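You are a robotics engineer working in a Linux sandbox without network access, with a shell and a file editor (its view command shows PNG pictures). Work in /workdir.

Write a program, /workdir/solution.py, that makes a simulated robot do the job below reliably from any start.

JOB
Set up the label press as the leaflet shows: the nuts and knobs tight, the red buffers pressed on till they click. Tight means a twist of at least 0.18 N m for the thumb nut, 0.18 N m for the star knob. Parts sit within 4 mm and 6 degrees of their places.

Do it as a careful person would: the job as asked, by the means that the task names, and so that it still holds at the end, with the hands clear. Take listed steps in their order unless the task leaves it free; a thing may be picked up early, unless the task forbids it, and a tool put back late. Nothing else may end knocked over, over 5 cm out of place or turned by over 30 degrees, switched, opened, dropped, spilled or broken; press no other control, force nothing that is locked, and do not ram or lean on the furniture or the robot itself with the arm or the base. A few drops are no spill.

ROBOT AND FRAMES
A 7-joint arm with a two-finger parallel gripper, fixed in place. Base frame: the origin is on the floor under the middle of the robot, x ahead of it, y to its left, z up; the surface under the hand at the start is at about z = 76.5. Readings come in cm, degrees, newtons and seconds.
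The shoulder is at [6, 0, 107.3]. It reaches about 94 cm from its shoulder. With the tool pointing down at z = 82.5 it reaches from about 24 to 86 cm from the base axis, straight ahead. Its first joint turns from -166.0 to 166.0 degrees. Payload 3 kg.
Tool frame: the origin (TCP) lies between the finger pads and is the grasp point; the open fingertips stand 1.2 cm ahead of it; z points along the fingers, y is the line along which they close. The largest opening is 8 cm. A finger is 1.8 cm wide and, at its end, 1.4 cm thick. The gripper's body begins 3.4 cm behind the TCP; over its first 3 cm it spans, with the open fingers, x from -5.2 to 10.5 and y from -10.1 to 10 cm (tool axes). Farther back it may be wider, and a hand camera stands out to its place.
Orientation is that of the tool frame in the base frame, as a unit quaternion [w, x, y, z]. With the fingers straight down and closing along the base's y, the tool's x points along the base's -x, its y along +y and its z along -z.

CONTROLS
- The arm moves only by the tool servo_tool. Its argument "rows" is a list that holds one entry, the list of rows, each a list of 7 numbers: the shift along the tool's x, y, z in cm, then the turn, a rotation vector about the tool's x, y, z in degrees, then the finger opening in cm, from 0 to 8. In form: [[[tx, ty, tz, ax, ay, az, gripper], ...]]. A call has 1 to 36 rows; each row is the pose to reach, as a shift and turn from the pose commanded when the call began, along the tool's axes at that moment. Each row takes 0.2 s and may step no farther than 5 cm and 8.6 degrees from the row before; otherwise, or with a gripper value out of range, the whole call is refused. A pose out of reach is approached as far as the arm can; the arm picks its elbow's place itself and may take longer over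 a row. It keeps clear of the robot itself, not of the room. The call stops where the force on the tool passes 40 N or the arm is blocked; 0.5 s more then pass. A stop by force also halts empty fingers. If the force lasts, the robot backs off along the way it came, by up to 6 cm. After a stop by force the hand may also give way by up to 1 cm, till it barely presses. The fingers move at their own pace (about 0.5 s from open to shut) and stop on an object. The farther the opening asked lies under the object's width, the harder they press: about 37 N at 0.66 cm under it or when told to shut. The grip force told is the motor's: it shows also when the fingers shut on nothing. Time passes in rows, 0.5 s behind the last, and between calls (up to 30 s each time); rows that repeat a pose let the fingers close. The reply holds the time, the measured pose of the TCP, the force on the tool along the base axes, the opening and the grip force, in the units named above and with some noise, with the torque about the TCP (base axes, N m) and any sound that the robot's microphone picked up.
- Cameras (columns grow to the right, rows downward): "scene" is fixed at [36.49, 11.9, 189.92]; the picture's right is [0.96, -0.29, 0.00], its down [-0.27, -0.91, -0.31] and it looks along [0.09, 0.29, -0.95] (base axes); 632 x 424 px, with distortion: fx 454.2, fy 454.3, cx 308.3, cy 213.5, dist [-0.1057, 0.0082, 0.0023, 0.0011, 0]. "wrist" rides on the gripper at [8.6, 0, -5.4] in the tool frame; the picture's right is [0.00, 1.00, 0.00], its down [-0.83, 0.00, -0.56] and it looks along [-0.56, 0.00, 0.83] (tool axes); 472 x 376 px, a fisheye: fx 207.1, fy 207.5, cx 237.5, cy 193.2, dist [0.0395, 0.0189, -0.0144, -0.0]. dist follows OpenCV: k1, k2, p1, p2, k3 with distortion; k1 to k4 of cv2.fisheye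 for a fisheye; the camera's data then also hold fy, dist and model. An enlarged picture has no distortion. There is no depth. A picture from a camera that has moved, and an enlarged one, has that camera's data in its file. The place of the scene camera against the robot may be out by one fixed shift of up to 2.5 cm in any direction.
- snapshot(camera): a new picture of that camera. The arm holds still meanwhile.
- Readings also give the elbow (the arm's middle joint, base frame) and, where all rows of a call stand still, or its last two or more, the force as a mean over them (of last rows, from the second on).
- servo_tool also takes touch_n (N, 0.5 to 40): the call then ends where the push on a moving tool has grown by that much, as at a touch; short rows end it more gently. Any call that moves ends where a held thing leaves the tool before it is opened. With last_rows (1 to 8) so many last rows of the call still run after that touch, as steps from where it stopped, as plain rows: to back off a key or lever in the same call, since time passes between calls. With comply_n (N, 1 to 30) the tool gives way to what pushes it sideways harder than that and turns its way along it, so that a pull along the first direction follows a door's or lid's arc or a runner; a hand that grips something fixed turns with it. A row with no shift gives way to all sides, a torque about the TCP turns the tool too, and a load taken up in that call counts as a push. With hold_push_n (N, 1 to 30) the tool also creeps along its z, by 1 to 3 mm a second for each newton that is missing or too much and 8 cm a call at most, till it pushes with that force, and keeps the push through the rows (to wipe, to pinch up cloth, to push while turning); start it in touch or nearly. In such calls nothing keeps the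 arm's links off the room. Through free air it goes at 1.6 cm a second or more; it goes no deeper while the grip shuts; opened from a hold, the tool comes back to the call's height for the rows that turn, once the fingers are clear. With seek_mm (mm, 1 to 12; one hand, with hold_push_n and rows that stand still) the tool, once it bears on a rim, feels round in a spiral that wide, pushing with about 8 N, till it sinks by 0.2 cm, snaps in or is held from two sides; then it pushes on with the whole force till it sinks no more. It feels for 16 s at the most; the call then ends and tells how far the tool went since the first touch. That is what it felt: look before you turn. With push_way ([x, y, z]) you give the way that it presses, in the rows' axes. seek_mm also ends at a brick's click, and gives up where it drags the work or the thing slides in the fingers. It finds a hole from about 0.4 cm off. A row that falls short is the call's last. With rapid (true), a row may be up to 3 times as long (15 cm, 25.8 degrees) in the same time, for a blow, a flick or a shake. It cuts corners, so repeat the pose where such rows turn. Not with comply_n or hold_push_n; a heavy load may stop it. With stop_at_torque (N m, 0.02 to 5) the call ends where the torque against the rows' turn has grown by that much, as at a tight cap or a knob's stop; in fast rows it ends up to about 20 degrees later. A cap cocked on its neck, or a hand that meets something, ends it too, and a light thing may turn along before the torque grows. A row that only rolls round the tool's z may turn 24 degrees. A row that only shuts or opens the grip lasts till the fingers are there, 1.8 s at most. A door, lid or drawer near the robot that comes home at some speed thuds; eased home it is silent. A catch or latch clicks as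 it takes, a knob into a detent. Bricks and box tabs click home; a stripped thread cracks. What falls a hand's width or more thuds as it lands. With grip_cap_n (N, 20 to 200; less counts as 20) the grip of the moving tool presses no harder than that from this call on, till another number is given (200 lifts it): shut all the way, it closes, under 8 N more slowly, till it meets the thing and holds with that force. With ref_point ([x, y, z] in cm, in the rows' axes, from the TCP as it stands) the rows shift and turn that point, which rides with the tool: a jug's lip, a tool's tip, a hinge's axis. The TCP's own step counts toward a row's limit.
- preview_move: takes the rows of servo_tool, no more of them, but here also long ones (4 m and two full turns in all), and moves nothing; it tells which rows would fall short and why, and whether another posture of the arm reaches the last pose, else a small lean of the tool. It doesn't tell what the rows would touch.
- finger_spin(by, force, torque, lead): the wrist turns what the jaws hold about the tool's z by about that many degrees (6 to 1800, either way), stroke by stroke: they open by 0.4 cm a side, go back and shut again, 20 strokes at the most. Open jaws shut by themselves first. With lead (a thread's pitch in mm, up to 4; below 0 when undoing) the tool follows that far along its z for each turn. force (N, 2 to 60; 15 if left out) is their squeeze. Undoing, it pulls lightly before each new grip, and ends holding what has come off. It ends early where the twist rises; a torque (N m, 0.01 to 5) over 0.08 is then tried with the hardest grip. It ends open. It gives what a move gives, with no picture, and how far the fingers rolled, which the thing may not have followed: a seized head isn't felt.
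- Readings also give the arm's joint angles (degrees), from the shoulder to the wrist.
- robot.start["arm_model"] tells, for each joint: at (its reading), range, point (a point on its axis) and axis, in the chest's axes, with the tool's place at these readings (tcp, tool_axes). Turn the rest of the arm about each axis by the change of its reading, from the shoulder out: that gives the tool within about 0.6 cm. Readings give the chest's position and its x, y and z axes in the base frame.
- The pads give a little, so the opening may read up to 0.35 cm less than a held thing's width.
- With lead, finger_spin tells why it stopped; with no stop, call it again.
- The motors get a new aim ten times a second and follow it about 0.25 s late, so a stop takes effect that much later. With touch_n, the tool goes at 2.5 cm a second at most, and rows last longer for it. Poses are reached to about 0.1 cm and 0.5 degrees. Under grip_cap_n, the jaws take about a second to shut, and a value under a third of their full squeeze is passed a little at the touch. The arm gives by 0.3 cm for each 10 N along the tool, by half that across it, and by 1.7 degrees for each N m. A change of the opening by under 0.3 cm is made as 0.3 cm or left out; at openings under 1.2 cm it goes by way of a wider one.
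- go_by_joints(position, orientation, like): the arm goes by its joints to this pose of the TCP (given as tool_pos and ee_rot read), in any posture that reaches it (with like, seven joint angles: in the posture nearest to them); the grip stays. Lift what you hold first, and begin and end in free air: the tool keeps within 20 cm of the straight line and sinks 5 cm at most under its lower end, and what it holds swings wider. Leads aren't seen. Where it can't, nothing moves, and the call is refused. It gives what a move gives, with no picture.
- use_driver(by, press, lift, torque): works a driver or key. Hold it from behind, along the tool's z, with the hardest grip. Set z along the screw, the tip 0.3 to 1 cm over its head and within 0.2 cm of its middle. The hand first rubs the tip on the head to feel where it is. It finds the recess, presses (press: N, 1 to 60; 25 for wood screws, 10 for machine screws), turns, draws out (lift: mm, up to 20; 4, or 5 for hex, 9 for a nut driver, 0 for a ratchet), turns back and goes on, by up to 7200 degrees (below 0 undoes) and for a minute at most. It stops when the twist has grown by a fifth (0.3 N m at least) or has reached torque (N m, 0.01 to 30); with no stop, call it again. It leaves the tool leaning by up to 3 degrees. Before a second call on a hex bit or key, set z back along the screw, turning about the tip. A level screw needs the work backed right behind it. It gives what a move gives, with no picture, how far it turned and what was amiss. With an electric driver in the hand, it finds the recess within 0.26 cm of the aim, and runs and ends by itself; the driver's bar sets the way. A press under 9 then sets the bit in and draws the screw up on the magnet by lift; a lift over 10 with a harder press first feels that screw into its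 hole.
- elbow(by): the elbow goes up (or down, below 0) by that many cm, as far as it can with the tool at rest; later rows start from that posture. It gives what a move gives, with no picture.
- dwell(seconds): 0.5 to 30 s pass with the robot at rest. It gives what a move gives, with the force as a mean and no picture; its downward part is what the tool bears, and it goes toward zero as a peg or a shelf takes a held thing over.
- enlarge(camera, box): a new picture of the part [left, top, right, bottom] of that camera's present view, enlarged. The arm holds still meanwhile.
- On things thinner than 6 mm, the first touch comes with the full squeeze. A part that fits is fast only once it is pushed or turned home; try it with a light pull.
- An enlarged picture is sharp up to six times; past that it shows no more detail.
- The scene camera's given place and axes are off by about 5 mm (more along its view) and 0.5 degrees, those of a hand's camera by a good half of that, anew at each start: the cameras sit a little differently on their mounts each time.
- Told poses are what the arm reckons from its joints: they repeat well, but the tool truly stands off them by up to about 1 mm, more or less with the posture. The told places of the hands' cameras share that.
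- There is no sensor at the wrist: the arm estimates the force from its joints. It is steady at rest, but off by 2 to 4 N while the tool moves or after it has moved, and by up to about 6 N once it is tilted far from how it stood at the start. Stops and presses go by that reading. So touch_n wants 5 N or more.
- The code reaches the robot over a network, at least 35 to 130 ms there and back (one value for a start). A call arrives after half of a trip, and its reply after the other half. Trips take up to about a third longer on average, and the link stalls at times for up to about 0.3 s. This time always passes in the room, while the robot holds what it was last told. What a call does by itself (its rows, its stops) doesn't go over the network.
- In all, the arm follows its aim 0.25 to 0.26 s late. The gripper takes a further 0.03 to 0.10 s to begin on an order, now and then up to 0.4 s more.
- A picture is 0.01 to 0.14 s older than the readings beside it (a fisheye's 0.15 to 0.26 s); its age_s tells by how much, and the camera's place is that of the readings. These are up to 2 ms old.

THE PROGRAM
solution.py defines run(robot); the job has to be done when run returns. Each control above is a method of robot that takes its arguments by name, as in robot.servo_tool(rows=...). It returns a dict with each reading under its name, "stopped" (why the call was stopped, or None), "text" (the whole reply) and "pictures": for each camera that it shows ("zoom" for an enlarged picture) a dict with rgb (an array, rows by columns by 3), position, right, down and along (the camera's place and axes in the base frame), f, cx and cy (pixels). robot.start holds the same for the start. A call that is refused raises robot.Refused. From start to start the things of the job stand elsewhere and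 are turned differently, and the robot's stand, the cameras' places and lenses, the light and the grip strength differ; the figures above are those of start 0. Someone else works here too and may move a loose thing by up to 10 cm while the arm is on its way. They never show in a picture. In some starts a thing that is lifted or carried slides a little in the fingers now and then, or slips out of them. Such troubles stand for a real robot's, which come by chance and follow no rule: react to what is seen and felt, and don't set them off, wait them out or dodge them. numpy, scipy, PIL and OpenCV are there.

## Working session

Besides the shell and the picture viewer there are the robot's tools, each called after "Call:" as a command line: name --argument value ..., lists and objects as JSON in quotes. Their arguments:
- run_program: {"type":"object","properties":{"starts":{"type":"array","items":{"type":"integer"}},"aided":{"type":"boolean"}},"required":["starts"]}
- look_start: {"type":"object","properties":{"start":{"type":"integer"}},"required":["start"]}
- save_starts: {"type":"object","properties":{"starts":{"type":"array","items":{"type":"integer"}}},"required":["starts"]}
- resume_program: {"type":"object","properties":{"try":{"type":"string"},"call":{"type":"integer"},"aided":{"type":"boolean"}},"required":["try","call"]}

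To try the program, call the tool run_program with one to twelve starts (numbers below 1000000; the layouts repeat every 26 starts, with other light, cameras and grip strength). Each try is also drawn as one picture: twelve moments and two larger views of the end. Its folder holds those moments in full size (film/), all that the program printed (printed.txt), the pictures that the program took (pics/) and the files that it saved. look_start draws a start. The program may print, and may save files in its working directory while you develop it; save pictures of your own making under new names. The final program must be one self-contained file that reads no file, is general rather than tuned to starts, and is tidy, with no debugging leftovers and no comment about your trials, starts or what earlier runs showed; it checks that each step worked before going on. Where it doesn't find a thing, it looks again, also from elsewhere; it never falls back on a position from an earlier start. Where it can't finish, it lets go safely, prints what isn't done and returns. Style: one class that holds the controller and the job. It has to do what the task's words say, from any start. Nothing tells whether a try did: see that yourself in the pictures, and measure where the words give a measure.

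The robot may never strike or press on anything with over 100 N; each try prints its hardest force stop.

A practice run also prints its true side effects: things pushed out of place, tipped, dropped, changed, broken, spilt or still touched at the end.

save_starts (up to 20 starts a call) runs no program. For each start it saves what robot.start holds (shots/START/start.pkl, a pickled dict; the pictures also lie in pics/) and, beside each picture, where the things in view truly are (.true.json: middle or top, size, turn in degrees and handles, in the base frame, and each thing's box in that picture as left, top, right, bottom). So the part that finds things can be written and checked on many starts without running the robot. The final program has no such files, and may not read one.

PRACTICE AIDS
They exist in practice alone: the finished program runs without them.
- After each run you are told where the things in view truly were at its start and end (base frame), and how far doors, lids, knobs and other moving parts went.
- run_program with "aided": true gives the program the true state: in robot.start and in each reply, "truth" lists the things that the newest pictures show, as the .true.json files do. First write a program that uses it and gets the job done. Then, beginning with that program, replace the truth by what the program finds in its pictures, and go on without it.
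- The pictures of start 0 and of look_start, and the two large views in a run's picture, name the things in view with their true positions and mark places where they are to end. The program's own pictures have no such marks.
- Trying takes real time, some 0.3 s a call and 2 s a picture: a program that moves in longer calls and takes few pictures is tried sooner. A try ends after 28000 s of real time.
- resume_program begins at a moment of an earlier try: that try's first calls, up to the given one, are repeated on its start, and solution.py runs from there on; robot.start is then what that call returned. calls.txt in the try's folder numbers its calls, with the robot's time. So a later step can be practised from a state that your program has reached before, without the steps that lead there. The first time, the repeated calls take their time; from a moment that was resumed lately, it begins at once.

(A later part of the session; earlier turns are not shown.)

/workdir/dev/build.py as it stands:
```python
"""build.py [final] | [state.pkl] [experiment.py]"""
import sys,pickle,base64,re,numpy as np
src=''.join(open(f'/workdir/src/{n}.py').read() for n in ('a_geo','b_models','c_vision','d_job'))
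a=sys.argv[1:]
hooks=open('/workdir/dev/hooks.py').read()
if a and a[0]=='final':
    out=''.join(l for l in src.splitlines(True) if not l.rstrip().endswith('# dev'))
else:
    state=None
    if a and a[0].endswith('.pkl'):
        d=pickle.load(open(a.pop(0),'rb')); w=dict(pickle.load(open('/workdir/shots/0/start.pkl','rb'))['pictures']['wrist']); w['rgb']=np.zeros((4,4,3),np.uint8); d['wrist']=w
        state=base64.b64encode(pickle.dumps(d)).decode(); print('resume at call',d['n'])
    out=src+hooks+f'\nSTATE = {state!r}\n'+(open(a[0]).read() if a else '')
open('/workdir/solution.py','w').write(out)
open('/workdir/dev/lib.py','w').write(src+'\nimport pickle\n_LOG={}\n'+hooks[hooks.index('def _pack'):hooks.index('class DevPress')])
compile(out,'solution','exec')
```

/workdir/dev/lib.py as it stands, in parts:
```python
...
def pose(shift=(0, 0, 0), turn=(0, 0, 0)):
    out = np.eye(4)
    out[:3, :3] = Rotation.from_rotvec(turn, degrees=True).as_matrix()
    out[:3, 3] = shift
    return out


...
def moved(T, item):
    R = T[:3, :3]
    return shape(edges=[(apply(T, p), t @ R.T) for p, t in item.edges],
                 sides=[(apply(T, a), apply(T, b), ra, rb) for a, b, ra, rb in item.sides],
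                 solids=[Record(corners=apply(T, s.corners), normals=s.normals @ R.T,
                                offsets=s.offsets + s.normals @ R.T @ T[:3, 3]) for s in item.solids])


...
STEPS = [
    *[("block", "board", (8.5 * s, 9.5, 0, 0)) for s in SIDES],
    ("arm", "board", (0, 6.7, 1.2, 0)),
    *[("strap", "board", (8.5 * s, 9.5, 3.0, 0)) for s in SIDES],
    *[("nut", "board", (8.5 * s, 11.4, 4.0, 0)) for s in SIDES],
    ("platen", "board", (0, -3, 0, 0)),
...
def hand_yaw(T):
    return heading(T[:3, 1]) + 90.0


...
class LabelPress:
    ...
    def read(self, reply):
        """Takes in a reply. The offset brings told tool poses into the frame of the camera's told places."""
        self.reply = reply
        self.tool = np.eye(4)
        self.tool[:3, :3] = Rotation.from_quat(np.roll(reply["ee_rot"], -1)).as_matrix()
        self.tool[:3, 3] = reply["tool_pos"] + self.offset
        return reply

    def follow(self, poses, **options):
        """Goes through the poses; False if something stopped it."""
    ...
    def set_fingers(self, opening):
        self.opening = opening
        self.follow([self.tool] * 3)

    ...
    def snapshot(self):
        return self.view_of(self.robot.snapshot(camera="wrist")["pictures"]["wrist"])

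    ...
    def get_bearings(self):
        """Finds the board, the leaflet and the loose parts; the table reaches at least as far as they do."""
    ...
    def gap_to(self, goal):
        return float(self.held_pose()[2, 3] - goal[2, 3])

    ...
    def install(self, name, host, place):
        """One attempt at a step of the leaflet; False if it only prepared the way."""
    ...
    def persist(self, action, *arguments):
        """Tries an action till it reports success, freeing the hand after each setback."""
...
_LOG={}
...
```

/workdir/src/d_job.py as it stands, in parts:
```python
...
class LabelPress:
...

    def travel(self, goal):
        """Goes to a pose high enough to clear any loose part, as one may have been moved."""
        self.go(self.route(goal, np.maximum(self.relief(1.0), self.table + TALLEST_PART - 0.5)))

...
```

```bash
cd /workdir; cat > dev/x3.py <<'E'
def experiment(job):
    f = open("probe.txt", "w")
    def P(*a): print(*a, file=f, flush=True)
    job.get_bearings()
    job.persist(job.install, *STEPS[0]); job.persist(job.install, *STEPS[3])
    def nut(goal):
        job.robot.snapshot(camera="wrist")
        ts = [t for t in _LOG["truth"] if "nut" in t["name"] and np.linalg.norm(np.array(t["centre"][:2]) - goal[:2, 3]) < 2] if isinstance(_LOG["truth"], list) else _LOG["truth"]
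        return [(t["yaw"], t["centre"][2], t.get("foot_top_z")) for t in ts]
    def tq(n=5):
        return round(float(np.mean([job.read(job.robot.dwell(seconds=0.5))["torque"][2] for _ in range(n)])), 3)
    def spin(goal, **k):
        r = job.read(job.robot.finger_spin(**k))
        P("spin", k, r["text"].split("chest axes")[1].split("\n")[1:], "hand %.0f" % hand_yaw(job.tool), "gap %.2f" % job.gap_to(goal), nut(goal), r["time"])
        return r
    def servo(goal, step, n):
        job.set_fingers(0.0); P("grip", job.reply["grip_force"], "width", job.reply["width"], "tq", tq(), "hand %.1f" % hand_yaw(job.tool), nut(goal))
        for k in range(n):
            job.follow([job.tool @ pose(turn=(0, 0, step))] * 3)
            P("  hand %.1f" % hand_yaw(job.tool), nut(goal), "tq", tq(), job.reply["force"], job.reply["width"])
    def tighten(goal):
        P("start", nut(goal), "grip", job.reply["grip_force"])
        spin(goal, by=1080, torque=0.3, lead=1.2)
        for _ in range(8):
            if spin(goal, by=180, torque=0.3, lead=1.2)["stopped"]: break
        spin(goal, by=45, torque=0.3, lead=1.0)
        servo(goal, 3, 8)
        job.set_fingers(3.6)
        spin(goal, by=90, torque=0.3, lead=1.0)
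        spin(goal, by=90, torque=0.6, lead=1.0)
        servo(goal, -3, 12)
        job.set_fingers(3.6)
        raise SystemExit
    job.tighten = tighten
    try: job.install(*STEPS[5])
    except SystemExit: pass
    print("\n" * 300)
E
python3 dev/build.py dev/x3.py
```

```text
(no output)
```

Call:
run_program --starts '[1,7,5]' --aided true

```text
start 1: the program crashed; ended at 136 s after 70 calls; force stops 0; side effects: none; picture: runs/014_start1/film.png
truly, at the start (base frame, cm): bearing block middle [78.0, 37.8, 76.0], turned 52.0 degrees; bearing strap middle [55.4, 6.9, 75.0], turned 58.0 degrees; guide peg middle [44.1, 17.9, 77.2], turned -166.0 degrees; bearing block middle [47.7, 23.2, 76.0], turned -155.0 degrees; bearing strap middle [71.3, 9.0, 75.0], turned -73.0 degrees; guide peg middle [67.8, 23.1, 77.2], turned 166.0 degrees; hinge arm middle [6.2, 62.4, 76.4], turned -45.0 degrees; label platen middle [57.6, 15.2, 75.3], turned -50.0 degrees; label screen middle [17.9, 82.2, 75.3], turned 156.0 degrees; screen clamp middle [3.6, 53.1, 75.0], turned -45.0 degrees; label squeegee middle [70.0, 40.8, 77.2], turned -136.0 degrees; sealed ink pot middle [81.7, 13.2, 76.6], turned 162.0 degrees; thumb nut middle [31.5, 21.2, 75.2], turned 147.0 degrees; rubber buffer middle [68.4, 3.6, 75.4], turned -146.0 degrees; thumb nut middle [64.3, 0.4, 75.2], turned -111.0 degrees; rubber buffer middle [54.6, 29.7, 75.4], turned 86.0 degrees
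truly, at the end (base frame, cm): bearing strap middle [55.4, 6.9, 75.0], turned 58.0 degrees; guide peg middle [44.1, 17.9, 77.2], turned -166.0 degrees; bearing block middle [47.4, 42.4, 78.0], turned 135.0 degrees; bearing strap middle [47.4, 42.4, 80.0], turned -45.0 degrees; guide peg middle [67.8, 23.1, 77.2], turned 166.0 degrees; hinge arm middle [6.2, 62.4, 76.4], turned -45.0 degrees; label platen middle [57.6, 15.2, 75.3], turned -50.0 degrees; label screen middle [17.9, 82.2, 75.3], turned 156.0 degrees; screen clamp middle [3.6, 53.1, 75.0], turned -45.0 degrees; label squeegee middle [70.0, 40.8, 77.2], turned -136.0 degrees; sealed ink pot middle [81.7, 13.2, 76.6], turned 162.0 degrees; thumb nut middle [31.5, 21.2, 75.2], turned 147.0 degrees; rubber buffer middle [68.4, 3.6, 75.4], turned -146.0 degrees; thumb nut middle [64.3, 0.4, 75.2], turned -111.0 degrees; rubber buffer middle [54.6, 29.7, 75.4], turned 86.0 degrees; star knob middle [38.1, 16.1, 75.4], turned 22.0 degrees
r', 0.79), ('block', 0.93), ('nut', 0.77), ('stand', 0.82), ('platen', 0.99), ('strap', 0.93), ('strap', 0.81), ('peg', 0.96), ('knob', 0.91), ('buffer', 0.83), ('block', 0.92), ('pot', 0.85), ('nut', 0.69), ('squeegee', 0.84)]
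STEP 0 block t 65.8 call 36 cpu 14
  pick block support 0.95 [-0.05  0.08 -0.07] tilt 0 roll 84 w 2.2 cost 2.3
   width 2.14 grip 28.6 F [0.8, 0.4, 1.7] at [ 0.07 -0.    1.7 ]
   in hand 0.98 [-0.04 -0.   -0.01 -0.   -0.33  0.06] | free 0.99 [-0.03 -0.   -0.01] [ 0.  -0.4  0.1] 
   over: entry 4.60 off [-0.01  0.  ]
   lowered: gap 0.02 off [-0. -0.] [-0.4  0.2  0.3] F [-0.8, -0.9, 3.4] 
   placed support 1.00 [ 0.01  0.07 -0.02] [ 0.4 -0.1  0.3]
STEP 0 strap t 103.8 call 53 cpu 19
  pick strap support 1.00 [-0.09  0.05  0.1 ] tilt 0 roll 99 w 6.2 cost 0.7
   width 6.15 grip 28.8 F [1.4, -0.7, 1.0] at [-0.03  0.    0.9 ]
   in hand 0.95 [-0.02 -0.02 -0.04  0.1  -0.27 -0.01] | free 0.95 [ 0.07 -0.01 -0.1 ] [ 0.  -0.  -0.1] 
   over: entry 1.60 off [ 0.06 -0.06]
   lowered: gap 0.05 off [0.03 0.04] [-0.1 -0.4 -0. ] F [1.5, -0.6, 2.2] 
   placed support 0.98 [-0.02  0.05  0.06] [ 0.  -0.1 -0.1]
STEP 0 nut t 135.6 call 70 cpu 22
Traceback (most recent call last):
  File "solution.py", line 1620, in run
    experiment(job) if "experiment" in globals() else job.work()
    ~~~~~~~~~~^^^^^
  File "solution.py", line 1659, in experiment
    try: job.install(*STEPS[5])
         ~~~~~~~~~~~^^^^^^^^^^^
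  File "solution.py", line 1593, in install
    self.save("step%d" % self.done)
    ~~~~~~~~~^^^^^^^^^^^^^^^^^^^^^^
  File "solution.py", line 1590, in save
    pickle.dump(_pack(self), open("state_%03d_%s.pkl" % (_LOG["n"], tag), "wb"))
    ~~~~~~~~~~~^^^^^^^^^^^^^^^^^^^^^^^^^^^^^^^^^^^^^^^^^^^^^^^^^^^^^^^^^^^^^^^^^
AttributeError: Can't get local object 'experiment.<locals>.tighten'

During handling of the above exception, another exception occurred:

Traceback (most recent call last):
  File "solution.py", line 1622, in run
    job.save("end")
    ~~~~~~~~^^^^^^^
  File "solution.py", line 1590, in save
    pickle.dump(_pack(self), open("state_%03d_%s.pkl" % (_LOG["n"], tag), "wb"))
    ~~~~~~~~~~~^^^^^^^^^^^^^^^^^^^^^^^^^^^^^^^^^^^^^^^^^^^^^^^^^^^^^^^^^^^^^^^^^
AttributeError: Can't get local object 'experiment.<locals>.tighten'

start 7: the program crashed; ended at 133 s after 68 calls; force stops 0; side effects: none; picture: runs/014_start7/film.png
truly, at the start (base frame, cm): bearing block middle [61.7, 39.2, 76.0], turned -104.0 degrees; bearing strap middle [76.7, 12.5, 75.0], turned 154.0 degrees; guide peg middle [41.7, 13.9, 77.2], turned 80.0 degrees; bearing block middle [58.4, -3.3, 76.0], turned 152.0 degrees; bearing strap middle [52.7, 0.0, 75.0], turned -64.0 degrees; guide peg middle [76.2, 36.9, 77.2], turned -86.0 degrees; hinge arm middle [7.9, 54.8, 76.4], turned -51.0 degrees; label platen middle [59.9, 17.2, 75.3], turned -53.0 degrees; label screen middle [25.1, 71.5, 75.3], turned -30.0 degrees; screen clamp middle [3.6, 47.2, 75.0], turned 130.0 degrees; label squeegee middle [77.9, 31.9, 77.2], turned -115.0 degrees; sealed ink pot middle [56.2, 7.9, 76.6], turned -15.0 degrees; thumb nut middle [51.0, 12.8, 75.2], turned -178.0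 degrees; rubber buffer middle [70.4, 9.8, 75.4], turned -72.0 degrees; thumb nut middle [67.2, 4.7, 75.2], turned -36.0 degrees; rubber buffer middle [36.2, 9.2, 75.4], turned 65.0 degrees
truly, at the end (base frame, cm): bearing block middle [61.7, 39.2, 76.0], turned -104.0 degrees; bearing strap middle [76.7, 12.5, 75.0], turned 154.0 degrees; guide peg middle [41.7, 13.9, 77.2], turned 80.0 degrees; bearing block middle [47.4, 35.4, 78.0], turned 135.0 degrees; bearing strap middle [47.3, 35.3, 80.0], turned -45.0 degrees; guide peg middle [76.2, 36.9, 77.2], turned -86.0 degrees; hinge arm middle [7.9, 54.8, 76.4], turned -51.0 degrees; label platen middle [59.9, 17.2, 75.3], turned -53.0 degrees; label screen middle [25.1, 71.5, 75.3], turned -30.0 degrees; screen clamp middle [3.6, 47.2, 75.0], turned 130.0 degrees; label squeegee middle [77.9, 31.9, 77.2], turned -115.0 degrees; sealed ink pot middle [56.2, 7.9, 76.6], turned -15.0 degrees; thumb nut middle [51.0, 12.8, 75.2], turned -178.0 degrees; rubber buffer middle [70.4, 9.8, 75.4], turned -72.0 degrees; thumb nut middle [67.2, 4.7, 75.2], turned -36.0 degrees; star knob middle [64.4, -11.0, 75.4], turned 58.0 degrees
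.78), ('platen', 0.91), ('buffer', 0.77), ('pot', 0.81), ('strap', 0.94), ('knob', 0.83), ('buffer', 0.75), ('stand', 0.88), ('strap', 0.84), ('block', 0.72), ('peg', 0.9), ('block', 0.89), ('squeegee', 0.72), ('nut', 0.68)]
STEP 0 block t 54.3 call 33 cpu 15
  pick block support 0.94 [ 0.08 -0.03  0.13] tilt 0 roll -25 w 6.2 cost 0.0
   width 6.19 grip 23.1 F [-3.3, 0.6, 1.2] at [-0.06 -0.    0.02]
   in hand 0.78 [-0.05  0.01 -0.05 -0.06 -0.37 -0.09] | free 0.85 [ 0.01  0.   -0.08] [0.  0.3 0. ] 
   over: entry 4.60 off [ 0.03 -0.01]
   lowered: gap 0.05 off [-0.09  0.03] [-0.   0.2 -0.2] F [-0.8, -0.7, 0.9] 
   placed support 0.95 [-0.08  0.03  0.  ] [ 0.1  0.2 -0.2]
STEP 0 strap t 97.4 call 51 cpu 21
  pick strap support 1.00 [-0.1   0.09 -0.07] tilt 0 roll 116 w 6.2 cost 0.7
   width 6.17 grip 23.3 F [-1.9, 0.4, 1.3] at [ 0.02 -0.    0.84]
   in hand 0.91 [ 0.07 -0.02 -0.04 -0.09 -0.4  -0.05] | free 0.91 [ 0.13 -0.02 -0.08] [-0.1 -0.2  0. ] 
   over: entry 1.60 off [ 0.05 -0.05]
   lowered: gap 0.04 off [0.05 0.03] [-0.1 -0.3 -0.3] F [-3.6, 0.3, 1.0] 
   placed support 0.91 [-0.    0.08  0.07] [ 0.1 -0.1 -0.4]
STEP 0 nut t 132.9 call 68 cpu 27
Traceback (most recent call last):
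  File "solution.py", line 1620, in run
    experiment(job) if "experiment" in globals() else job.work()
    ~~~~~~~~~~^^^^^
  File "solution.py", line 1659, in experiment
    try: job.install(*STEPS[5])
         ~~~~~~~~~~~^^^^^^^^^^^
  File "solution.py", line 1593, in install
    self.save("step%d" % self.done)
    ~~~~~~~~~^^^^^^^^^^^^^^^^^^^^^^
  File "solution.py", line 1590, in save
    pickle.dump(_pack(self), open("state_%03d_%s.pkl" % (_LOG["n"], tag), "wb"))
    ~~~~~~~~~~~^^^^^^^^^^^^^^^^^^^^^^^^^^^^^^^^^^^^^^^^^^^^^^^^^^^^^^^^^^^^^^^^^
AttributeError: Can't get local object 'experiment.<locals>.tighten'

During handling of the above exception, another exception occurred:

Traceback (most recent call last):
  File "solution.py", line 1622, in run
    job.save("end")
    ~~~~~~~~^^^^^^^
  File "solution.py", line 1590, in save
    pickle.dump(_pack(self), open("state_%03d_%s.pkl" % (_LOG["n"], tag), "wb"))
    ~~~~~~~~~~~^^^^^^^^^^^^^^^^^^^^^^^^^^^^^^^^^^^^^^^^^^^^^^^^^^^^^^^^^^^^^^^^^
AttributeError: Can't get local object 'experiment.<locals>.tighten'

start 5: the program crashed; ended at 164 s after 76 calls; force stops 0; side effects: none; picture: runs/014_start5/film.png
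truly, at the start (base frame, cm): bearing block middle [66.6, 17.5, 76.0], turned 5.0 degrees; bearing strap middle [57.6, 8.7, 75.0], turned -69.0 degrees; guide peg middle [76.6, 36.1, 77.2], turned -144.0 degrees; bearing block middle [92.6, 11.2, 76.0], turned 11.0 degrees; bearing strap middle [90.0, 1.5, 75.0], turned 58.0 degrees; guide peg middle [72.5, 39.8, 77.2], turned 73.0 degrees; hinge arm middle [25.9, 55.9, 76.4], turned 146.0 degrees; label platen middle [74.6, 20.2, 75.3], turned -45.0 degrees; label screen middle [34.8, 71.8, 75.3], turned -50.0 degrees; screen clamp middle [10.0, 54.2, 75.0], turned -16.0 degrees; label squeegee middle [67.4, 38.5, 77.2], turned 141.0 degrees; sealed ink pot middle [88.3, 31.8, 76.6], turned -179.0 degrees; thumb nut middle [69.7, 1.8, 75.2], turned 140.0 degrees; rubber buffer middle [75.3, 11.8, 75.4], turned -30.0 degrees; thumb nut middle [42.6, 17.3, 75.2], turned -67.0 degrees; rubber buffer middle [61.4, 14.2, 75.4], turned 35.0 degrees
truly, at the end (base frame, cm): bearing block middle [61.6, 35.3, 78.0], turned -45.0 degrees; bearing strap middle [61.5, 35.3, 80.0], turned -44.0 degrees; guide peg middle [76.6, 36.1, 77.2], turned -144.0 degrees; bearing block middle [92.6, 11.2, 76.0], turned 11.0 degrees; bearing strap middle [90.0, 1.5, 75.0], turned 58.0 degrees; guide peg middle [72.5, 39.8, 77.2], turned 73.0 degrees; hinge arm middle [25.9, 55.9, 76.4], turned 146.0 degrees; label platen middle [74.6, 20.2, 75.3], turned -45.0 degrees; label screen middle [34.8, 71.8, 75.3], turned -50.0 degrees; screen clamp middle [10.0, 54.2, 75.0], turned -16.0 degrees; label squeegee middle [67.4, 38.5, 77.2], turned 141.0 degrees; sealed ink pot middle [88.3, 31.8, 76.6], turned -179.0 degrees; thumb nut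 middle [69.7, 1.8, 75.2], turned 140.0 degrees; rubber buffer middle [75.3, 11.8, 75.4], turned -30.0 degrees; thumb nut middle [42.6, 17.3, 75.2], turned -67.0 degrees; rubber buffer middle [61.4, 14.2, 75.4], turned 35.0 degrees
t 74.2 call 40 cpu 13
  pick block support 0.96 [0.04 0.04 0.16] tilt 0 roll 79 w 2.2 cost 0.8
   width 2.2 grip 39.3 F [-0.2, 0.5, -1.0] at [ 0.06 -0.    0.32]
   in hand 0.98 [-0.04 -0.02 -0.03 -0.12 -0.41  0.19] | free 0.97 [-0.01 -0.02 -0.06] [-0.1 -0.3  0.2] 
   over: entry 4.60 off [0.04 0.04]
   lowered: gap 4.69 off [ 0.   -0.02] [ 0.4  0.3 -0.2] F [-1.1, -0.5, 0.7] 
   stopped: stopped in row 3: it sank and bears again, or is held from two sides; the commanded pose is now the measured one 110.0
   seek: gap 0.05 off [0.03 0.17] F [-0.9, 0.0, 0.2] []
   placed support 1.00 [ 0.04  0.23 -0.01] [ 0.6  0.  -0.2]
STEP 0 strap t 114.7 call 58 cpu 21
  pick strap support 1.00 [0.06 0.03 0.01] tilt 0 roll 12 w 2.2 cost 0.9
   width 2.1 grip 39.1 F [-0.9, -1.1, 0.8] at [0.03 0.   0.88]
   in hand 0.78 [-0.03  0.01 -0.04  0.01 -0.61 -0.15] | free 0.78 [ 0.08  0.01 -0.11] [ 0.2 -0.2 -0.2] 
   over: entry 1.60 off [ 0.06 -0.  ]
   lowered: gap 0.74 off [-0.05 -0.09] [-0.3  0.1  0.2] F [-0.9, 0.6, 0.0] 
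   seek: gap 0.01 off [ 0.01 -0.13] F [-3.0, 6.1, 7.8] []
   placed support 0.96 [ 0.01 -0.06  0.06] [-0.3  0.   0.8]
STEP 0 nut t 164.0 call 76 cpu 28
Traceback (most recent call last):
  File "solution.py", line 1620, in run
    experiment(job) if "experiment" in globals() else job.work()
    ~~~~~~~~~~^^^^^
  File "solution.py", line 1659, in experiment
    try: job.install(*STEPS[5])
         ~~~~~~~~~~~^^^^^^^^^^^
  File "solution.py", line 1593, in install
    self.save("step%d" % self.done)
    ~~~~~~~~~^^^^^^^^^^^^^^^^^^^^^^
  File "solution.py", line 1590, in save
    pickle.dump(_pack(self), open("state_%03d_%s.pkl" % (_LOG["n"], tag), "wb"))
    ~~~~~~~~~~~^^^^^^^^^^^^^^^^^^^^^^^^^^^^^^^^^^^^^^^^^^^^^^^^^^^^^^^^^^^^^^^^^
AttributeError: Can't get local object 'experiment.<locals>.tighten'

During handling of the above exception, another exception occurred:

Traceback (most recent call last):
  File "solution.py", line 1622, in run
    job.save("end")
    ~~~~~~~~^^^^^^^
  File "solution.py", line 1590, in save
    pickle.dump(_pack(self), open("state_%03d_%s.pkl" % (_LOG["n"], tag), "wb"))
    ~~~~~~~~~~~^^^^^^^^^^^^^^^^^^^^^^^^^^^^^^^^^^^^^^^^^^^^^^^^^^^^^^^^^^^^^^^^^
AttributeError: Can't get local object 'experiment.<locals>.tighten'
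```

```bash
cd /workdir; sed -i 's/    job.tighten = tighten/    DevPress.tighten = lambda self, goal: tighten(goal)/' dev/x3.py
python3 - <<'E'
p='/workdir/src/d_job.py'
s=open(p).read()
s=s.replace('''    def travel(self, goal):
        """Goes to a pose high enough to clear any loose part, as one may have been moved."""
''','''    def straighten(self):
        """Brings the elbow back over the line from the shoulder to the hand, where the arm is freest."""
        if abs(self.reply["joint angles"][2]) > 25:
            with contextlib.suppress(self.robot.Refused):
                self.read(self.robot.elbow(by=25))

    def travel(self, goal):
        """Goes to a pose high enough to clear any loose part, as one may have been moved."""
        self.straighten()
''')
open(p,'w').write(s)
E
python3 dev/build.py dev/x3.py
```

```text
(no output)
```

Call:
run_program --starts '[1,7,5]' --aided true

```text
start 1: the program ran to its end; ended at 497 s after 259 calls; force stops 0; side effects: none; picture: runs/015_start1/film.png
truly, at the start (base frame, cm): bearing block middle [78.0, 37.8, 76.0], turned 52.0 degrees; bearing strap middle [55.4, 6.9, 75.0], turned 58.0 degrees; guide peg middle [44.1, 17.9, 77.2], turned -166.0 degrees; bearing block middle [47.7, 23.2, 76.0], turned -155.0 degrees; bearing strap middle [71.3, 9.0, 75.0], turned -73.0 degrees; guide peg middle [67.8, 23.1, 77.2], turned 166.0 degrees; hinge arm middle [6.2, 62.4, 76.4], turned -45.0 degrees; label platen middle [57.6, 15.2, 75.3], turned -50.0 degrees; label screen middle [17.9, 82.2, 75.3], turned 156.0 degrees; screen clamp middle [3.6, 53.1, 75.0], turned -45.0 degrees; label squeegee middle [70.0, 40.8, 77.2], turned -136.0 degrees; sealed ink pot middle [81.7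, 13.2, 76.6], turned 162.0 degrees; thumb nut middle [31.5, 21.2, 75.2], turned 147.0 degrees; rubber buffer middle [68.4, 3.6, 75.4], turned -146.0 degrees; thumb nut middle [64.3, 0.4, 75.2], turned -111.0 degrees; rubber buffer middle [54.6, 29.7, 75.4], turned 86.0 degrees
truly, at the end (base frame, cm): bearing strap middle [55.4, 6.9, 75.0], turned 58.0 degrees; guide peg middle [44.1, 17.9, 77.2], turned -166.0 degrees; bearing block middle [47.3, 42.4, 78.0], turned 134.0 degrees; bearing strap middle [47.4, 42.4, 80.0], turned -47.0 degrees; guide peg middle [67.8, 23.1, 77.2], turned 166.0 degrees; hinge arm middle [6.2, 62.4, 76.4], turned -45.0 degrees; label platen middle [57.6, 15.2, 75.3], turned -50.0 degrees; label screen middle [17.9, 82.2, 75.3], turned 156.0 degrees; screen clamp middle [3.6, 53.1, 75.0], turned -45.0 degrees; label squeegee middle [70.0, 40.8, 77.2], turned -136.0 degrees; sealed ink pot middle [81.7, 13.2, 76.6], turned 162.0 degrees; thumb nut middle [31.5, 21.2, 75.2], turned 147.0 degrees; rubber buffer middle [68.4, 3.6, 75.4], turned -146.0 degrees; thumb nut middle [48.7, 43.8, 81.2], turned -99.0 degrees; rubber buffer middle [54.6, 29.7, 75.4], turned 86.0 degrees; star knob middle [38.1, 16.1, 75.4], turned 22.0 degrees
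board [34.75 41.67 76.43] support 0.81
leaflet [ 1.2 23.4] support 1.00
[('screen', 0.93), ('arm', 0.94), ('clamp', 0.88), ('peg', 0.98), ('knob', 0.85), ('knob', 0.86), ('nut', 0.73), ('buffer', 0.79), ('block', 0.95), ('platen', 0.95), ('strap', 0.84), ('strap', 0.8), ('peg', 0.95), ('buffer', 0.85), ('stand', 0.85), ('block', 0.93), ('pot', 0.88), ('nut', 0.68), ('squeegee', 0.78)]
STEP 0 block t 57.1 call 36 cpu 13
  pick block support 0.95 [-0.02  0.05 -0.17] tilt 0 roll 84 w 2.2 cost 2.3
   width 2.14 grip 29.1 F [1.3, 0.7, 1.6] at [ 0.03 -0.    1.64]
   in hand 0.98 [-0.04 -0.01 -0.01 -0.15 -0.16 -0.27] | free 0.98 [-0.04 -0.01 -0.01] [-0.2 -0.2 -0.3] 
   over: entry 4.60 off [-0.07 -0.01]
   lowered: gap 0.00 off [0.02 0.05] [-0.   0.1 -0.2] F [0.5, 0.3, 2.2] 
   placed support 1.00 [ 0.02  0.05 -0.01] [ 0.3 -0.1 -0.3]
STEP 0 strap t 93.4 call 53 cpu 17
  pick strap support 1.00 [-0.04  0.09  0.03] tilt 0 roll 99 w 6.2 cost 0.7
   width 6.15 grip 29.6 F [-0.7, -1.0, 1.9] at [-0.06 -0.    0.8 ]
   in hand 0.96 [ 0.05  0.03 -0.03  0.12 -0.26  0.05] | free 0.96 [ 0.11  0.04 -0.07] [ 0.  -0.1 -0.1] 
   over: entry 1.60 off [ 0.05 -0.01]
   lowered: gap 0.06 off [ 0.02 -0.02] [-0.2 -0.2  0.2] F [0.0, -0.4, 3.2] 
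   placed support 0.98 [-0.01 -0.04  0.05] [0.  0.1 0.1]
STEP 0 nut t 125.1 call 70 cpu 20
  pick nut support 0.87 [-0.1  -0.01 -0.  ] tilt 0 roll 165 w 2.55 cost 0.1
   width 2.5 grip 29.1 F [0.7, 0.4, 1.3] at [0.02 0.   0.09]
   in hand 0.91 [-0.04  0.05  0.01  0.09  0.39  0.  ] | free 0.92 [-0.19  0.05  0.1 ] [ 0.  -0.1 -0. ] 
   over: entry 0.60 off [0.05 0.03]
   lowered: gap 0.53 off [-0.02 -0.02] [-0.1 -0.4  0.1] F [1.9, -1.2, 3.6] 
   rolled: gap 0.44 off [-0.05  0.01] F [-0.1, -0.2, 4.5]
   pulled: rise 0.00 F [1.9, 1.6, -5.5]

start 7: the program ran to its end; ended at 526 s after 265 calls; force stops 0; side effects: none; picture: runs/015_start7/film.png
truly, at the start (base frame, cm): bearing block middle [61.7, 39.2, 76.0], turned -104.0 degrees; bearing strap middle [76.7, 12.5, 75.0], turned 154.0 degrees; guide peg middle [41.7, 13.9, 77.2], turned 80.0 degrees; bearing block middle [58.4, -3.3, 76.0], turned 152.0 degrees; bearing strap middle [52.7, 0.0, 75.0], turned -64.0 degrees; guide peg middle [76.2, 36.9, 77.2], turned -86.0 degrees; hinge arm middle [7.9, 54.8, 76.4], turned -51.0 degrees; label platen middle [59.9, 17.2, 75.3], turned -53.0 degrees; label screen middle [25.1, 71.5, 75.3], turned -30.0 degrees; screen clamp middle [3.6, 47.2, 75.0], turned 130.0 degrees; label squeegee middle [77.9, 31.9, 77.2], turned -115.0 degrees; sealed ink pot middle [56.2, 7.9, 76.6], turned -15.0 degrees; thumb nut middle [51.0, 12.8, 75.2], turned -178.0 degrees; rubber buffer middle [70.4, 9.8, 75.4], turned -72.0 degrees; thumb nut middle [67.2, 4.7, 75.2], turned -36.0 degrees; rubber buffer middle [36.2, 9.2, 75.4], turned 65.0 degrees
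truly, at the end (base frame, cm): bearing block middle [61.7, 39.2, 76.0], turned -104.0 degrees; bearing strap middle [76.7, 12.5, 75.0], turned 154.0 degrees; guide peg middle [41.7, 13.9, 77.2], turned 80.0 degrees; bearing block middle [47.4, 35.3, 78.0], turned 135.0 degrees; bearing strap middle [47.3, 35.4, 80.0], turned -45.0 degrees; guide peg middle [76.2, 36.9, 77.2], turned -86.0 degrees; hinge arm middle [7.9, 54.8, 76.4], turned -51.0 degrees; label platen middle [59.9, 17.2, 75.3], turned -53.0 degrees; label screen middle [25.1, 71.5, 75.3], turned -30.0 degrees; screen clamp middle [3.6, 47.2, 75.0], turned 130.0 degrees; label squeegee middle [77.9, 31.9, 77.2], turned -115.0 degrees; sealed ink pot middle [56.2, 7.9, 76.6], turned -15.0 degrees; thumb nut middle [48.7, 36.7, 81.2], turned -107.0 degrees; rubber buffer middle [70.4, 9.8, 75.4], turned -72.0 degrees; thumb nut middle [67.2, 4.7, 75.2], turned -36.0 degrees; rubber buffer middle [36.2, 9.2, 75.4], turned 65.0 degrees
board [34.53 34.65 76.43] support 0.76
leaflet [ 2.4 27.2] support 1.00
[('screen', 0.93), ('arm', 0.91), ('clamp', 0.9), ('peg', 0.92), ('knob', 0.79), ('platen', 0.92), ('buffer', 0.79), ('pot', 0.79), ('strap', 0.95), ('buffer', 0.77), ('block', 0.74), ('strap', 0.84), ('knob', 0.86), ('stand', 0.9), ('block', 0.87), ('peg', 0.93), ('squeegee', 0.77), ('nut', 0.69)]
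STEP 0 block t 56.9 call 35 cpu 15
  pick block support 0.89 [ 0.02  0.05 -0.06] tilt 0 roll 155 w 6.2 cost 0.0
   width 6.19 grip 22.5 F [-2.8, 0.0, 1.1] at [ 0.04  0.   -0.05]
   in hand 0.88 [-0.04  0.04 -0.03 -0.02 -0.5  -0.18] | free 0.93 [-0.    0.04 -0.05] [ 0.   0.4 -0.2] 
   over: entry 4.60 off [ 0.01 -0.04]
   lowered: gap 0.02 off [0.06 0.04] [ 0.1 -0.4  0.3] F [-1.2, -0.2, 1.0] 
   placed support 0.95 [ 0.07  0.02 -0.  ] [ 0.1 -0.2  0.1]
STEP 0 strap t 95.4 call 54 cpu 21
  pick strap support 0.97 [ 0.07 -0.07 -0.03] tilt 0 roll -64 w 6.2 cost 0.7
   width 6.17 grip 22.9 F [-2.5, 0.1, 0.1] at [0.01 0.   0.87]
   in hand 0.97 [-0.02  0.01 -0.04  0.12 -0.5  -0.38] | free 0.97 [ 0.11  0.   -0.13] [ 0.2 -0.1 -0.2] 
   over: entry 1.60 off [-0.03 -0.01]
   lowered: gap 0.02 off [-0.01 -0.03] [-0.1 -0.   0.2] F [-4.2, -0.4, 2.4] 
   placed support 0.92 [ 0.05 -0.03  0.08] [-0.   0.1  0.1]
STEP 0 nut t 134.6 call 73 cpu 28
  pick nut support 0.91 [-0.12 -0.03 -0.  ] tilt 0 roll 164 w 2.55 cost 0.1
   width 2.52 grip 23.2 F [-2.0, 0.4, 0.2] at [-0.04  0.    0.11]
   in hand 0.92 [-0.12  0.01  0.01 -0.18  0.2  -0.  ] | free 0.92 [-0.19  0.01  0.05] [-0.1  0.  -0. ] 
   over: entry 0.60 off [ 0.02 -0.02]
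   lowered: gap 0.56 off [-0.06  0.04] [-0.3 -0.2 -0.2] F [-2.2, -1.3, 1.4] 
   rolled: gap 0.45 off [ 0.01 -0.03] F [-2.8, -1.9, 6.5]
   pulled: rise 0.00 F [-0.7, -0.1, -4.0]

start 5: the program ran to its end; ended at 647 s after 286 calls; force stops 1, the hardest at 40 N; side effects: none; picture: runs/015_start5/film.png
truly, at the start (base frame, cm): bearing block middle [66.6, 17.5, 76.0], turned 5.0 degrees; bearing strap middle [57.6, 8.7, 75.0], turned -69.0 degrees; guide peg middle [76.6, 36.1, 77.2], turned -144.0 degrees; bearing block middle [92.6, 11.2, 76.0], turned 11.0 degrees; bearing strap middle [90.0, 1.5, 75.0], turned 58.0 degrees; guide peg middle [72.5, 39.8, 77.2], turned 73.0 degrees; hinge arm middle [25.9, 55.9, 76.4], turned 146.0 degrees; label platen middle [74.6, 20.2, 75.3], turned -45.0 degrees; label screen middle [34.8, 71.8, 75.3], turned -50.0 degrees; screen clamp middle [10.0, 54.2, 75.0], turned -16.0 degrees; label squeegee middle [67.4, 38.5, 77.2], turned 141.0 degrees; sealed ink pot middle [88.3, 31.8, 76.6], turned -179.0 degrees; thumb nut middle [69.7, 1.8, 75.2], turned 140.0 degrees; rubber buffer middle [75.3, 11.8, 75.4], turned -30.0 degrees; thumb nut middle [42.6, 17.3, 75.2], turned -67.0 degrees; rubber buffer middle [61.4, 14.2, 75.4], turned 35.0 degrees
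truly, at the end (base frame, cm): bearing block middle [61.5, 35.3, 78.0], turned -46.0 degrees; bearing strap middle [61.5, 35.3, 80.0], turned 135.0 degrees; guide peg middle [76.6, 36.1, 77.2], turned -144.0 degrees; bearing block middle [92.6, 11.2, 76.0], turned 11.0 degrees; bearing strap middle [90.0, 1.5, 75.0], turned 58.0 degrees; guide peg middle [72.5, 39.8, 77.2], turned 73.0 degrees; hinge arm middle [25.9, 55.9, 76.4], turned 146.0 degrees; label platen middle [74.6, 20.2, 75.3], turned -45.0 degrees; label screen middle [34.8, 71.8, 75.3], turned -50.0 degrees; screen clamp middle [10.0, 54.2, 75.0], turned -16.0 degrees; label squeegee middle [67.4, 38.5, 77.2], turned 141.0 degrees; sealed ink pot middle [88.3, 31.8, 76.6], turned -179.0 degrees; thumb nut middle [62.9, 36.7, 81.2], turned 168.0 degrees; rubber buffer middle [75.3, 11.8, 75.4], turned -30.0 degrees; thumb nut middle [42.6, 17.3, 75.2], turned -67.0 degrees; rubber buffer middle [61.4, 14.2, 75.4], turned 35.0 degrees
.64 76.42] support 0.75
leaflet [-1.6 26.9] support 0.26
leaflet [-0.4 26.6] support 1.00
[('screen', 0.88), ('arm', 0.95), ('clamp', 0.85), ('strap', 0.99), ('nut', 0.87), ('block', 0.76), ('peg', 0.96), ('buffer', 0.82), ('stand', 0.93), ('platen', 0.91), ('strap', 0.83), ('knob', 0.84), ('nut', 0.75), ('knob', 0.83), ('block', 0.83), ('pot', 0.92), ('peg', 0.91), ('buffer', 0.74), ('squeegee', 0.6)]
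STEP 0 block t 78.8 call 45 cpu 12
  pick block support 0.95 [ 0.04 -0.02  0.03] tilt 0 roll 79 w 2.2 cost 0.8
   width 2.2 grip 39.1 F [-0.1, -0.9, -0.3] at [-0.05 -0.    0.38]
   in hand 0.97 [-0.06 -0.   -0.03 -0.2  -0.52  0.01] | free 0.97 [-0.04 -0.01 -0.05] [-0.2 -0.5  0.1] 
   over: entry 4.60 off [-0.05 -0.03]
   lowered: gap 4.66 off [0.06 0.05] [ 0.4 -0.2  0.1] F [-0.9, -0.1, 0.1] 
   seek: gap 0.01 off [-0.07  0.11] F [4.1, -4.5, 7.8] []
   placed support 0.99 [-0.09  0.13  0.01] [ 0.3 -0.  -0.7]
STEP 0 strap t 137.4 call 64 cpu 20
  pick strap support 1.00 [-0.01  0.02 -0.02] tilt 0 roll 12 w 2.2 cost 0.9
   stopped: stopped in row 8: the force on the tool passed its limit at 40 N (the readings are from after the stop); the commanded pose is now the measured one 152.3
Setback: the fingers met something on their way to the strap
STEP 0 strap t 157.2 call 72 cpu 28
  pick strap support 1.00 [ 0.01  0.03 -0.03] tilt 0 roll 192 w 2.2 cost 1.3
   width 2.1 grip 39.3 F [-0.4, -0.9, 0.0] at [-0.07 -0.    0.87]
   in hand 0.80 [ 0.03 -0.07 -0.03 -0.12 -0.57 -0.04] | free 0.81 [ 0.13 -0.06 -0.1 ] [-0.2 -0.2 -0.1] 
   over: entry 1.60 off [0.01 0.05]
   lowered: gap 0.08 off [0.01 0.04] [0.1 0.  0.1] F [-0.1, -0.1, 0.4] 
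   placed support 0.97 [-0.01  0.02  0.06] [ 0.4 -0.   0.1]
STEP 0 nut t 195.0 call 89 cpu 35
  pick nut support 0.86 [-0.03  0.07  0.  ] tilt 0 roll 178 w 2.55 cost 0.1
   width 2.5 grip 39.0 F [-1.0, 0.4, 0.1] at [-0.01  0.    0.09]
   in hand 0.90 [-0.08  0.03  0.01  0.15  0.1  -0.  ] | free 0.89 [-0.17  0.02  0.06] [ 0.2 -0.2 -0. ] 
   over: entry 0.60 off [-0.01 -0.05]
   lowered: gap 0.60 off [0.05 0.12] [-0.1 -0.3 -0. ] F [-0.7, -0.6, -1.1] 
   rolled: gap 0.53 off [0.01 0.16] F [-4.5, -1.4, 5.6]
   pulled: rise 0.00 F [-2.3, 0.8, -2.0]
```

```bash
cd /workdir; for s in 1 7 5; do echo == $s; sed "s/, 81.2, \[80.5, 82.0\]//; s/'stops so far[^']*', //; s/fingers rolled/r/; s/the twist at the wrist rose to the torque asked for/TQ/" runs/015_start$s/probe.txt | cut -c1-170; done; grep -h -B1 elbow runs/015_start1/log.txt | sed 's/ee_rot.*joint angles/ja/' | cut -c1-200 | head -8
```

```text
== 1
start [(21.0, 81.8, [81.0, 82.5])] grip 29.5
spin {'by': 1080, 'torque': 0.3, 'lead': 1.2} ['r: 940.0', 'strokes: 6'] hand 94 gap 0.15 [(160.0, 81.5, [80.8, 82.3])] 218.8
spin {'by': 180, 'torque': 0.3, 'lead': 1.2} ['r: 180.0', 'strokes: 2'] hand 93 gap 0.10 [(-20.0, 81.5, [80.7, 82.2])] 234.8
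spin {'by': 180, 'torque': 0.3, 'lead': 1.2} ['r: 180.0', 'strokes: 2'] hand 93 gap 0.03 [(161.0, 81.4, [80.7, 82.2])] 251.2
spin {'by': 180, 'torque': 0.3, 'lead': 1.2} ['r: 180.0', 'strokes: 2'] hand 93 gap 0.00 [(-19.0, 81.4, [80.6, 82.1])] 267.3
spin {'by': 180, 'torque': 0.3, 'lead': 1.2} ['r: 167.0', 'strokes: 3', 'stopped: TQ'] hand 106 gap -0.02 [(128.0, 81.3, [80.5, 82.0])] 293.7
spin {'by': 45, 'torque': 0.3, 'lead': 1.0} ['r: 45.0', 'strokes: 1'] hand 116 gap 0.02 [(94.0, 81.3, [80.5, 82.0])] 306.0
grip 29.3 width 2.35 tq -0.028 hand 116.1 [(94.0, 81.3, [80.5, 82.0])]
  hand 113.1 [(91.0, 81.3, [80.5, 82.0])] tq -0.12 [-0.3, -0.6, 1.1] 2.35
  hand 110.2 [(88.0, 81.3, [80.5, 82.0])] tq -0.044 [0.8, 0.0, 1.4] 2.35
  hand 107.0 [(84.0, 81.3, [80.5, 82.0])] tq -0.088 [-0.6, -1.2, 1.1] 2.35
  hand 104.2 [(82.0, 81.3, [80.5, 82.0])] tq -0.056 [0.6, -1.1, 1.5] 2.35
  hand 101.4 [(79.0, 81.3, [80.5, 82.0])] tq -0.006 [3.8, -0.5, 1.2] 2.35
  hand 98.1 [(76.0, 81.3, [80.5, 82.0])] tq -0.038 [-1.3, -0.7, 2.8] 2.35
  hand 95.1 [(73.0, 81.3, [80.5, 82.0])] tq -0.082 [-0.7, -0.8, 1.6] 2.35
  hand 92.2 [(70.0, 81.3, [80.5, 82.0])] tq -0.086 [1.3, -1.6, 1.1] 2.35
spin {'by': 90, 'torque': 0.3, 'lead': 1.0} ['r: 90.0', 'strokes: 2'] hand 122 gap -0.02 [(-20.0, 81.3, [80.5, 82.0])] 390.0
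spin {'by': 90, 'torque': 0.6, 'lead': 1.0} ['r: 90.0', 'strokes: 2'] hand 92 gap 0.02 [(-104.0)] 404.2
grip 28.4 width 2.42 tq 0.112 hand 92.8 [(-104.0)]
  hand 95.5 [(-104.0)] tq 0.096 [0.3, -2.5, 2.8] 2.37
  hand 98.1 [(-104.0)] tq 0.126 [0.4, -2.2, 2.0] 2.35
  hand 100.5 [(-104.0)] tq -0.26 [0.8, -2.0, 1.3] 2.35
  hand 103.8 [(-103.0)] tq -0.336 [2.5, -0.7, 0.6] 2.37
  hand 106.5 [(-102.0)] tq -0.256 [1.4, -1.2, 1.3] 2.39
  hand 109.8 [(-101.0)] tq -0.156 [-2.0, -2.5, 3.3] 2.44
  hand 112.8 [(-100.0)] tq -0.24 [2.4, -1.3, 0.8] 2.46
  hand 115.8 [(-100.0)] tq -0.228 [1.2, -2.0, 1.2] 2.48
  hand 118.8 [(-99.0)] tq 0.006 [1.3, 1.8, 0.2] 2.5
  hand 122.0 [(-99.0)] tq -0.07 [1.2, -0.9, 0.0] 2.52
  hand 125.0 [(-99.0)] tq -0.086 [-0.4, -2.9, 1.9] 2.52
  hand 128.2 [(-99.0)] tq 0.058 [-0.3, -2.4, 1.3] 2.52
== 7
start [(-45.0, 81.8, [81.0, 82.5])] grip 22.9
spin {'by': 1080, 'torque': 0.3, 'lead': 1.2} ['r: 1080.0', 'strokes: 7'] hand 133 gap 0.32 [(-44.0, 81.5, [80.7, 82.2])] 241.7
spin {'by': 180, 'torque': 0.3, 'lead': 1.2} ['r: 180.0', 'strokes: 2'] hand 132 gap 0.26 [(137.0, 81.4, [80.7, 82.2])] 257.6
spin {'by': 180, 'torque': 0.3, 'lead': 1.2} ['r: 180.0', 'strokes: 2'] hand 132 gap 0.21 [(-42.0, 81.4, [80.6, 82.1])] 273.3
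spin {'by': 180, 'torque': 0.3, 'lead': 1.2} ['r: 180.0', 'strokes: 2'] hand 132 gap 0.16 [(139.0, 81.3, [80.6, 82.1])] 289.0
spin {'by': 180, 'torque': 0.3, 'lead': 1.2} ['r: 180.0', 'strokes: 2'] hand 132 gap 0.14 [(-25.0, 81.3, [80.5, 82.0])] 304.6
spin {'by': 180, 'torque': 0.3, 'lead': 1.2} ['r: 119.0', 'strokes: 3', 'stopped: TQ'] hand 237 gap 0.11 [(-139.0)] 327.5
spin {'by': 45, 'torque': 0.3, 'lead': 1.0} ['r: 45.0', 'strokes: 1'] hand 192 gap 0.12 [(-139.0)] 333.7
grip 23.4 width 2.42 tq 0.188 hand 192.4 [(-139.0)]
  hand 189.6 [(-139.0)] tq 0.122 [-3.4, -0.5, -0.3] 2.44
  hand 186.7 [(-140.0)] tq 0.13 [-1.8, 0.2, -0.4] 2.48
  hand 183.7 [(-140.0)] tq 0.122 [-1.7, -0.5, -0.7] 2.5
  hand 180.5 [(-140.0)] tq 0.31 [-1.1, 0.2, -0.5] 2.52
  hand 177.4 [(-140.0)] tq 0.112 [-2.3, -1.0, 0.7] 2.52
  hand 174.5 [(-140.0)] tq 0.106 [-2.5, 0.3, -0.5] 2.52
  hand 171.4 [(-140.0)] tq 0.026 [-2.0, 0.1, -0.5] 2.52
  hand 168.2 [(-140.0)] tq 0.088 [-2.7, -0.8, 0.8] 2.5
spin {'by': 90, 'torque': 0.3, 'lead': 1.0} ['r: 90.0', 'strokes: 4'] hand 136 gap 0.14 [(-141.0)] 424.2
spin {'by': 90, 'torque': 0.6, 'lead': 1.0} ['r: 90.0', 'strokes: 2'] hand 106 gap 0.16 [(-141.0)] 437.5
grip 22.9 width 2.35 tq 0.142 hand 105.8 [(-141.0)]
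  hand 108.0 [(-140.0)] tq -0.004 [-1.0, 0.1, 0.4] 2.35
  hand 111.0 [(-137.0)] tq 0.008 [-1.2, 0.6, 0.6] 2.35
  hand 114.1 [(-134.0)] tq -0.04 [-3.3, -1.5, 1.5] 2.35
  hand 117.1 [(-131.0)] tq -0.016 [-2.6, -1.0, 1.2] 2.35
  hand 120.3 [(-128.0)] tq 0.014 [-4.2, -2.0, 1.8] 2.35
  hand 123.1 [(-125.0)] tq 0.01 [-3.1, -2.4, 1.0] 2.35
  hand 126.3 [(-122.0)] tq 0.064 [-2.8, -2.6, 1.3] 2.35
  hand 129.3 [(-119.0)] tq 0.052 [-2.7, -1.5, 0.6] 2.35
  hand 132.4 [(-116.0)] tq 0.01 [-3.7, -0.9, 0.1] 2.35
  hand 135.3 [(-113.0)] tq -0.042 [-1.8, 0.2, -0.6] 2.35
  hand 138.4 [(-109.0)] tq -0.118 [-3.4, 0.1, -1.1] 2.35
  hand 141.2 [(-107.0)] tq 0.032 [-2.4, 0.3, -0.7] 2.35
== 5
start [(-99.0, 81.8, [81.0, 82.5])] grip 39.5
spin {'by': 1080, 'torque': 0.3, 'lead': 1.2} ['r: 940.0', 'strokes: 6'] hand 86 gap 0.30 [(46.0, 81.5, [80.7, 82.2])] 294.7
spin {'by': 180, 'torque': 0.3, 'lead': 1.2} ['r: 180.0', 'strokes: 2'] hand 85 gap 0.28 [(-133.0, 81.4, [80.7, 82.2])] 311.2
spin {'by': 180, 'torque': 0.3, 'lead': 1.2} ['r: 180.0', 'strokes: 2'] hand 85 gap 0.21 [(50.0, 81.4, [80.7, 82.2])] 328.0
spin {'by': 180, 'torque': 0.3, 'lead': 1.2} ['r: 180.0', 'strokes: 2'] hand 85 gap 0.15 [(-117.0, 81.4, [80.6, 82.1])] 344.6
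spin {'by': 180, 'torque': 0.3, 'lead': 1.2} ['r: 180.0', 'strokes: 2'] hand 85 gap 0.15 [(62.0, 81.3, [80.6, 82.1])] 361.1
spin {'by': 180, 'torque': 0.3, 'lead': 1.2} ['r: 180.0', 'strokes: 2'] hand 85 gap 0.08 [(-117.0, 81.3, [80.5, 82.0])] 377.6
spin {'by': 180, 'torque': 0.3, 'lead': 1.2} ['r: 180.0', 'strokes: 2'] hand 85 gap 0.17 [(173.0)] 394.6
spin {'by': 180, 'torque': 0.3, 'lead': 1.2} ['r: 180.0', 'strokes: 3'] hand 77 gap 0.23 [(172.0)] 421.3
spin {'by': 180, 'torque': 0.3, 'lead': 1.2} ['r: 180.0', 'strokes: 4'] hand 255 gap 0.28 [(171.0)] 455.9
spin {'by': 45, 'torque': 0.3, 'lead': 1.0} ['r: 45.0', 'strokes: 2'] hand 208 gap 0.27 [(170.0)] 470.0
grip 39.3 width 2.45 tq -0.1 hand 208.1 [(171.0)]
  hand 205.4 [(171.0)] tq -0.202 [-0.6, 0.3, -0.8] 2.45
  hand 202.3 [(171.0)] tq -0.308 [0.0, 0.1, -0.9] 2.4
  hand 199.0 [(172.0)] tq -0.314 [-0.3, 0.4, -0.9] 2.35
  hand 196.6 [(173.0)] tq -0.058 [1.4, 0.8, -1.2] 2.33
  hand 193.7 [(172.0)] tq -0.012 [0.8, 0.2, -1.0] 2.33
  hand 190.9 [(170.0)] tq 0.124 [0.5, 0.6, -0.2] 2.33
  hand 188.0 [(167.0)] tq 0.15 [2.3, 1.6, -0.8] 2.33
  hand 185.0 [(165.0)] tq 0.13 [-0.7, -0.7, 1.0] 2.33
spin {'by': 90, 'torque': 0.3, 'lead': 1.0} ['r: 72.0', 'strokes: 3', 'stopped: TQ'] hand 141 gap 0.26 [(164.0)] 547.2
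spin {'by': 90, 'torque': 0.6, 'lead': 1.0} ['r: 90.0', 'strokes: 2'] hand 111 gap 0.32 [(164.0)] 561.7
grip 39.9 width 2.45 tq -0.134 hand 110.9 [(164.0)]
  hand 113.8 [(164.0)] tq -0.126 [1.8, 0.9, -0.7] 2.48
  hand 116.7 [(165.0)] tq -0.136 [-2.8, 0.6, 1.0] 2.48
  hand 119.9 [(165.0)] tq -0.102 [-0.2, 0.6, -0.5] 2.48
  hand 123.2 [(165.0)] tq -0.012 [2.4, 1.3, -1.0] 2.48
  hand 126.0 [(165.0)] tq -0.058 [2.1, 0.2, -1.0] 2.48
  hand 129.1 [(165.0)] tq 0.09 [-2.3, -0.9, 0.7] 2.45
  hand 132.2 [(165.0)] tq 0.058 [-2.7, -0.7, 0.0] 2.42
  hand 135.3 [(165.0)] tq 0.152 [2.8, 0.5, -1.3] 2.4
  hand 138.5 [(165.0)] tq 0.146 [2.4, 0.9, -1.2] 2.35
  hand 140.8 [(164.0)] tq -0.012 [-0.8, -0.2, -0.7] 2.33
  hand 143.5 [(165.0)] tq -0.248 [-1.9, -0.5, 1.1] 2.33
  hand 146.5 [(168.0)] tq -0.266 [-2.4, -0.8, 1.3] 2.33
19 servo_tool {'rows': 4} -> time: 23.1 | tool_pos: [33.94, 39.85, 101.37] | ja: [5.0, -9.9, 49.2, 135.1, 9.6, 51.5, -186.9] | joints allow a turn about the tool's z of: [240.0, -20.0]
20 elbow {'by': 25} -> time: 24.0 | tool_pos: [33.95, 39.84, 101.35] | ja: [5.0, -9.8, 49.2, 135.1, 9.5, 51.5, -186.9] | out of reach, approached as far as the arm can: row 1
--
22 snapshot {'camera': 'wrist'} -> taken
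23 elbow {'by': 25} -> time: 27.8 | tool_pos: [44.77, 50.12, 109.05] | ja: [5.6, 10.4, 48.9, 110.7, -10.0, 48.9, -175.9] | out of reach, approached as far as the arm can: row 1
--
25 enlarge {'camera': 'wrist', 'box': [111, 0, 361, 250]} -> 1.18 times; it has an f, cx and cy of its own
26 elbow {'by': 25} -> time: 37.1 | tool_pos: [9.36, 65.57, 107.22] | ja: [51.5, 16.8, 40.9, 104.1, -23.7, 53.8, -132.0] | out of reach, approached as far as the arm can: row 1
```

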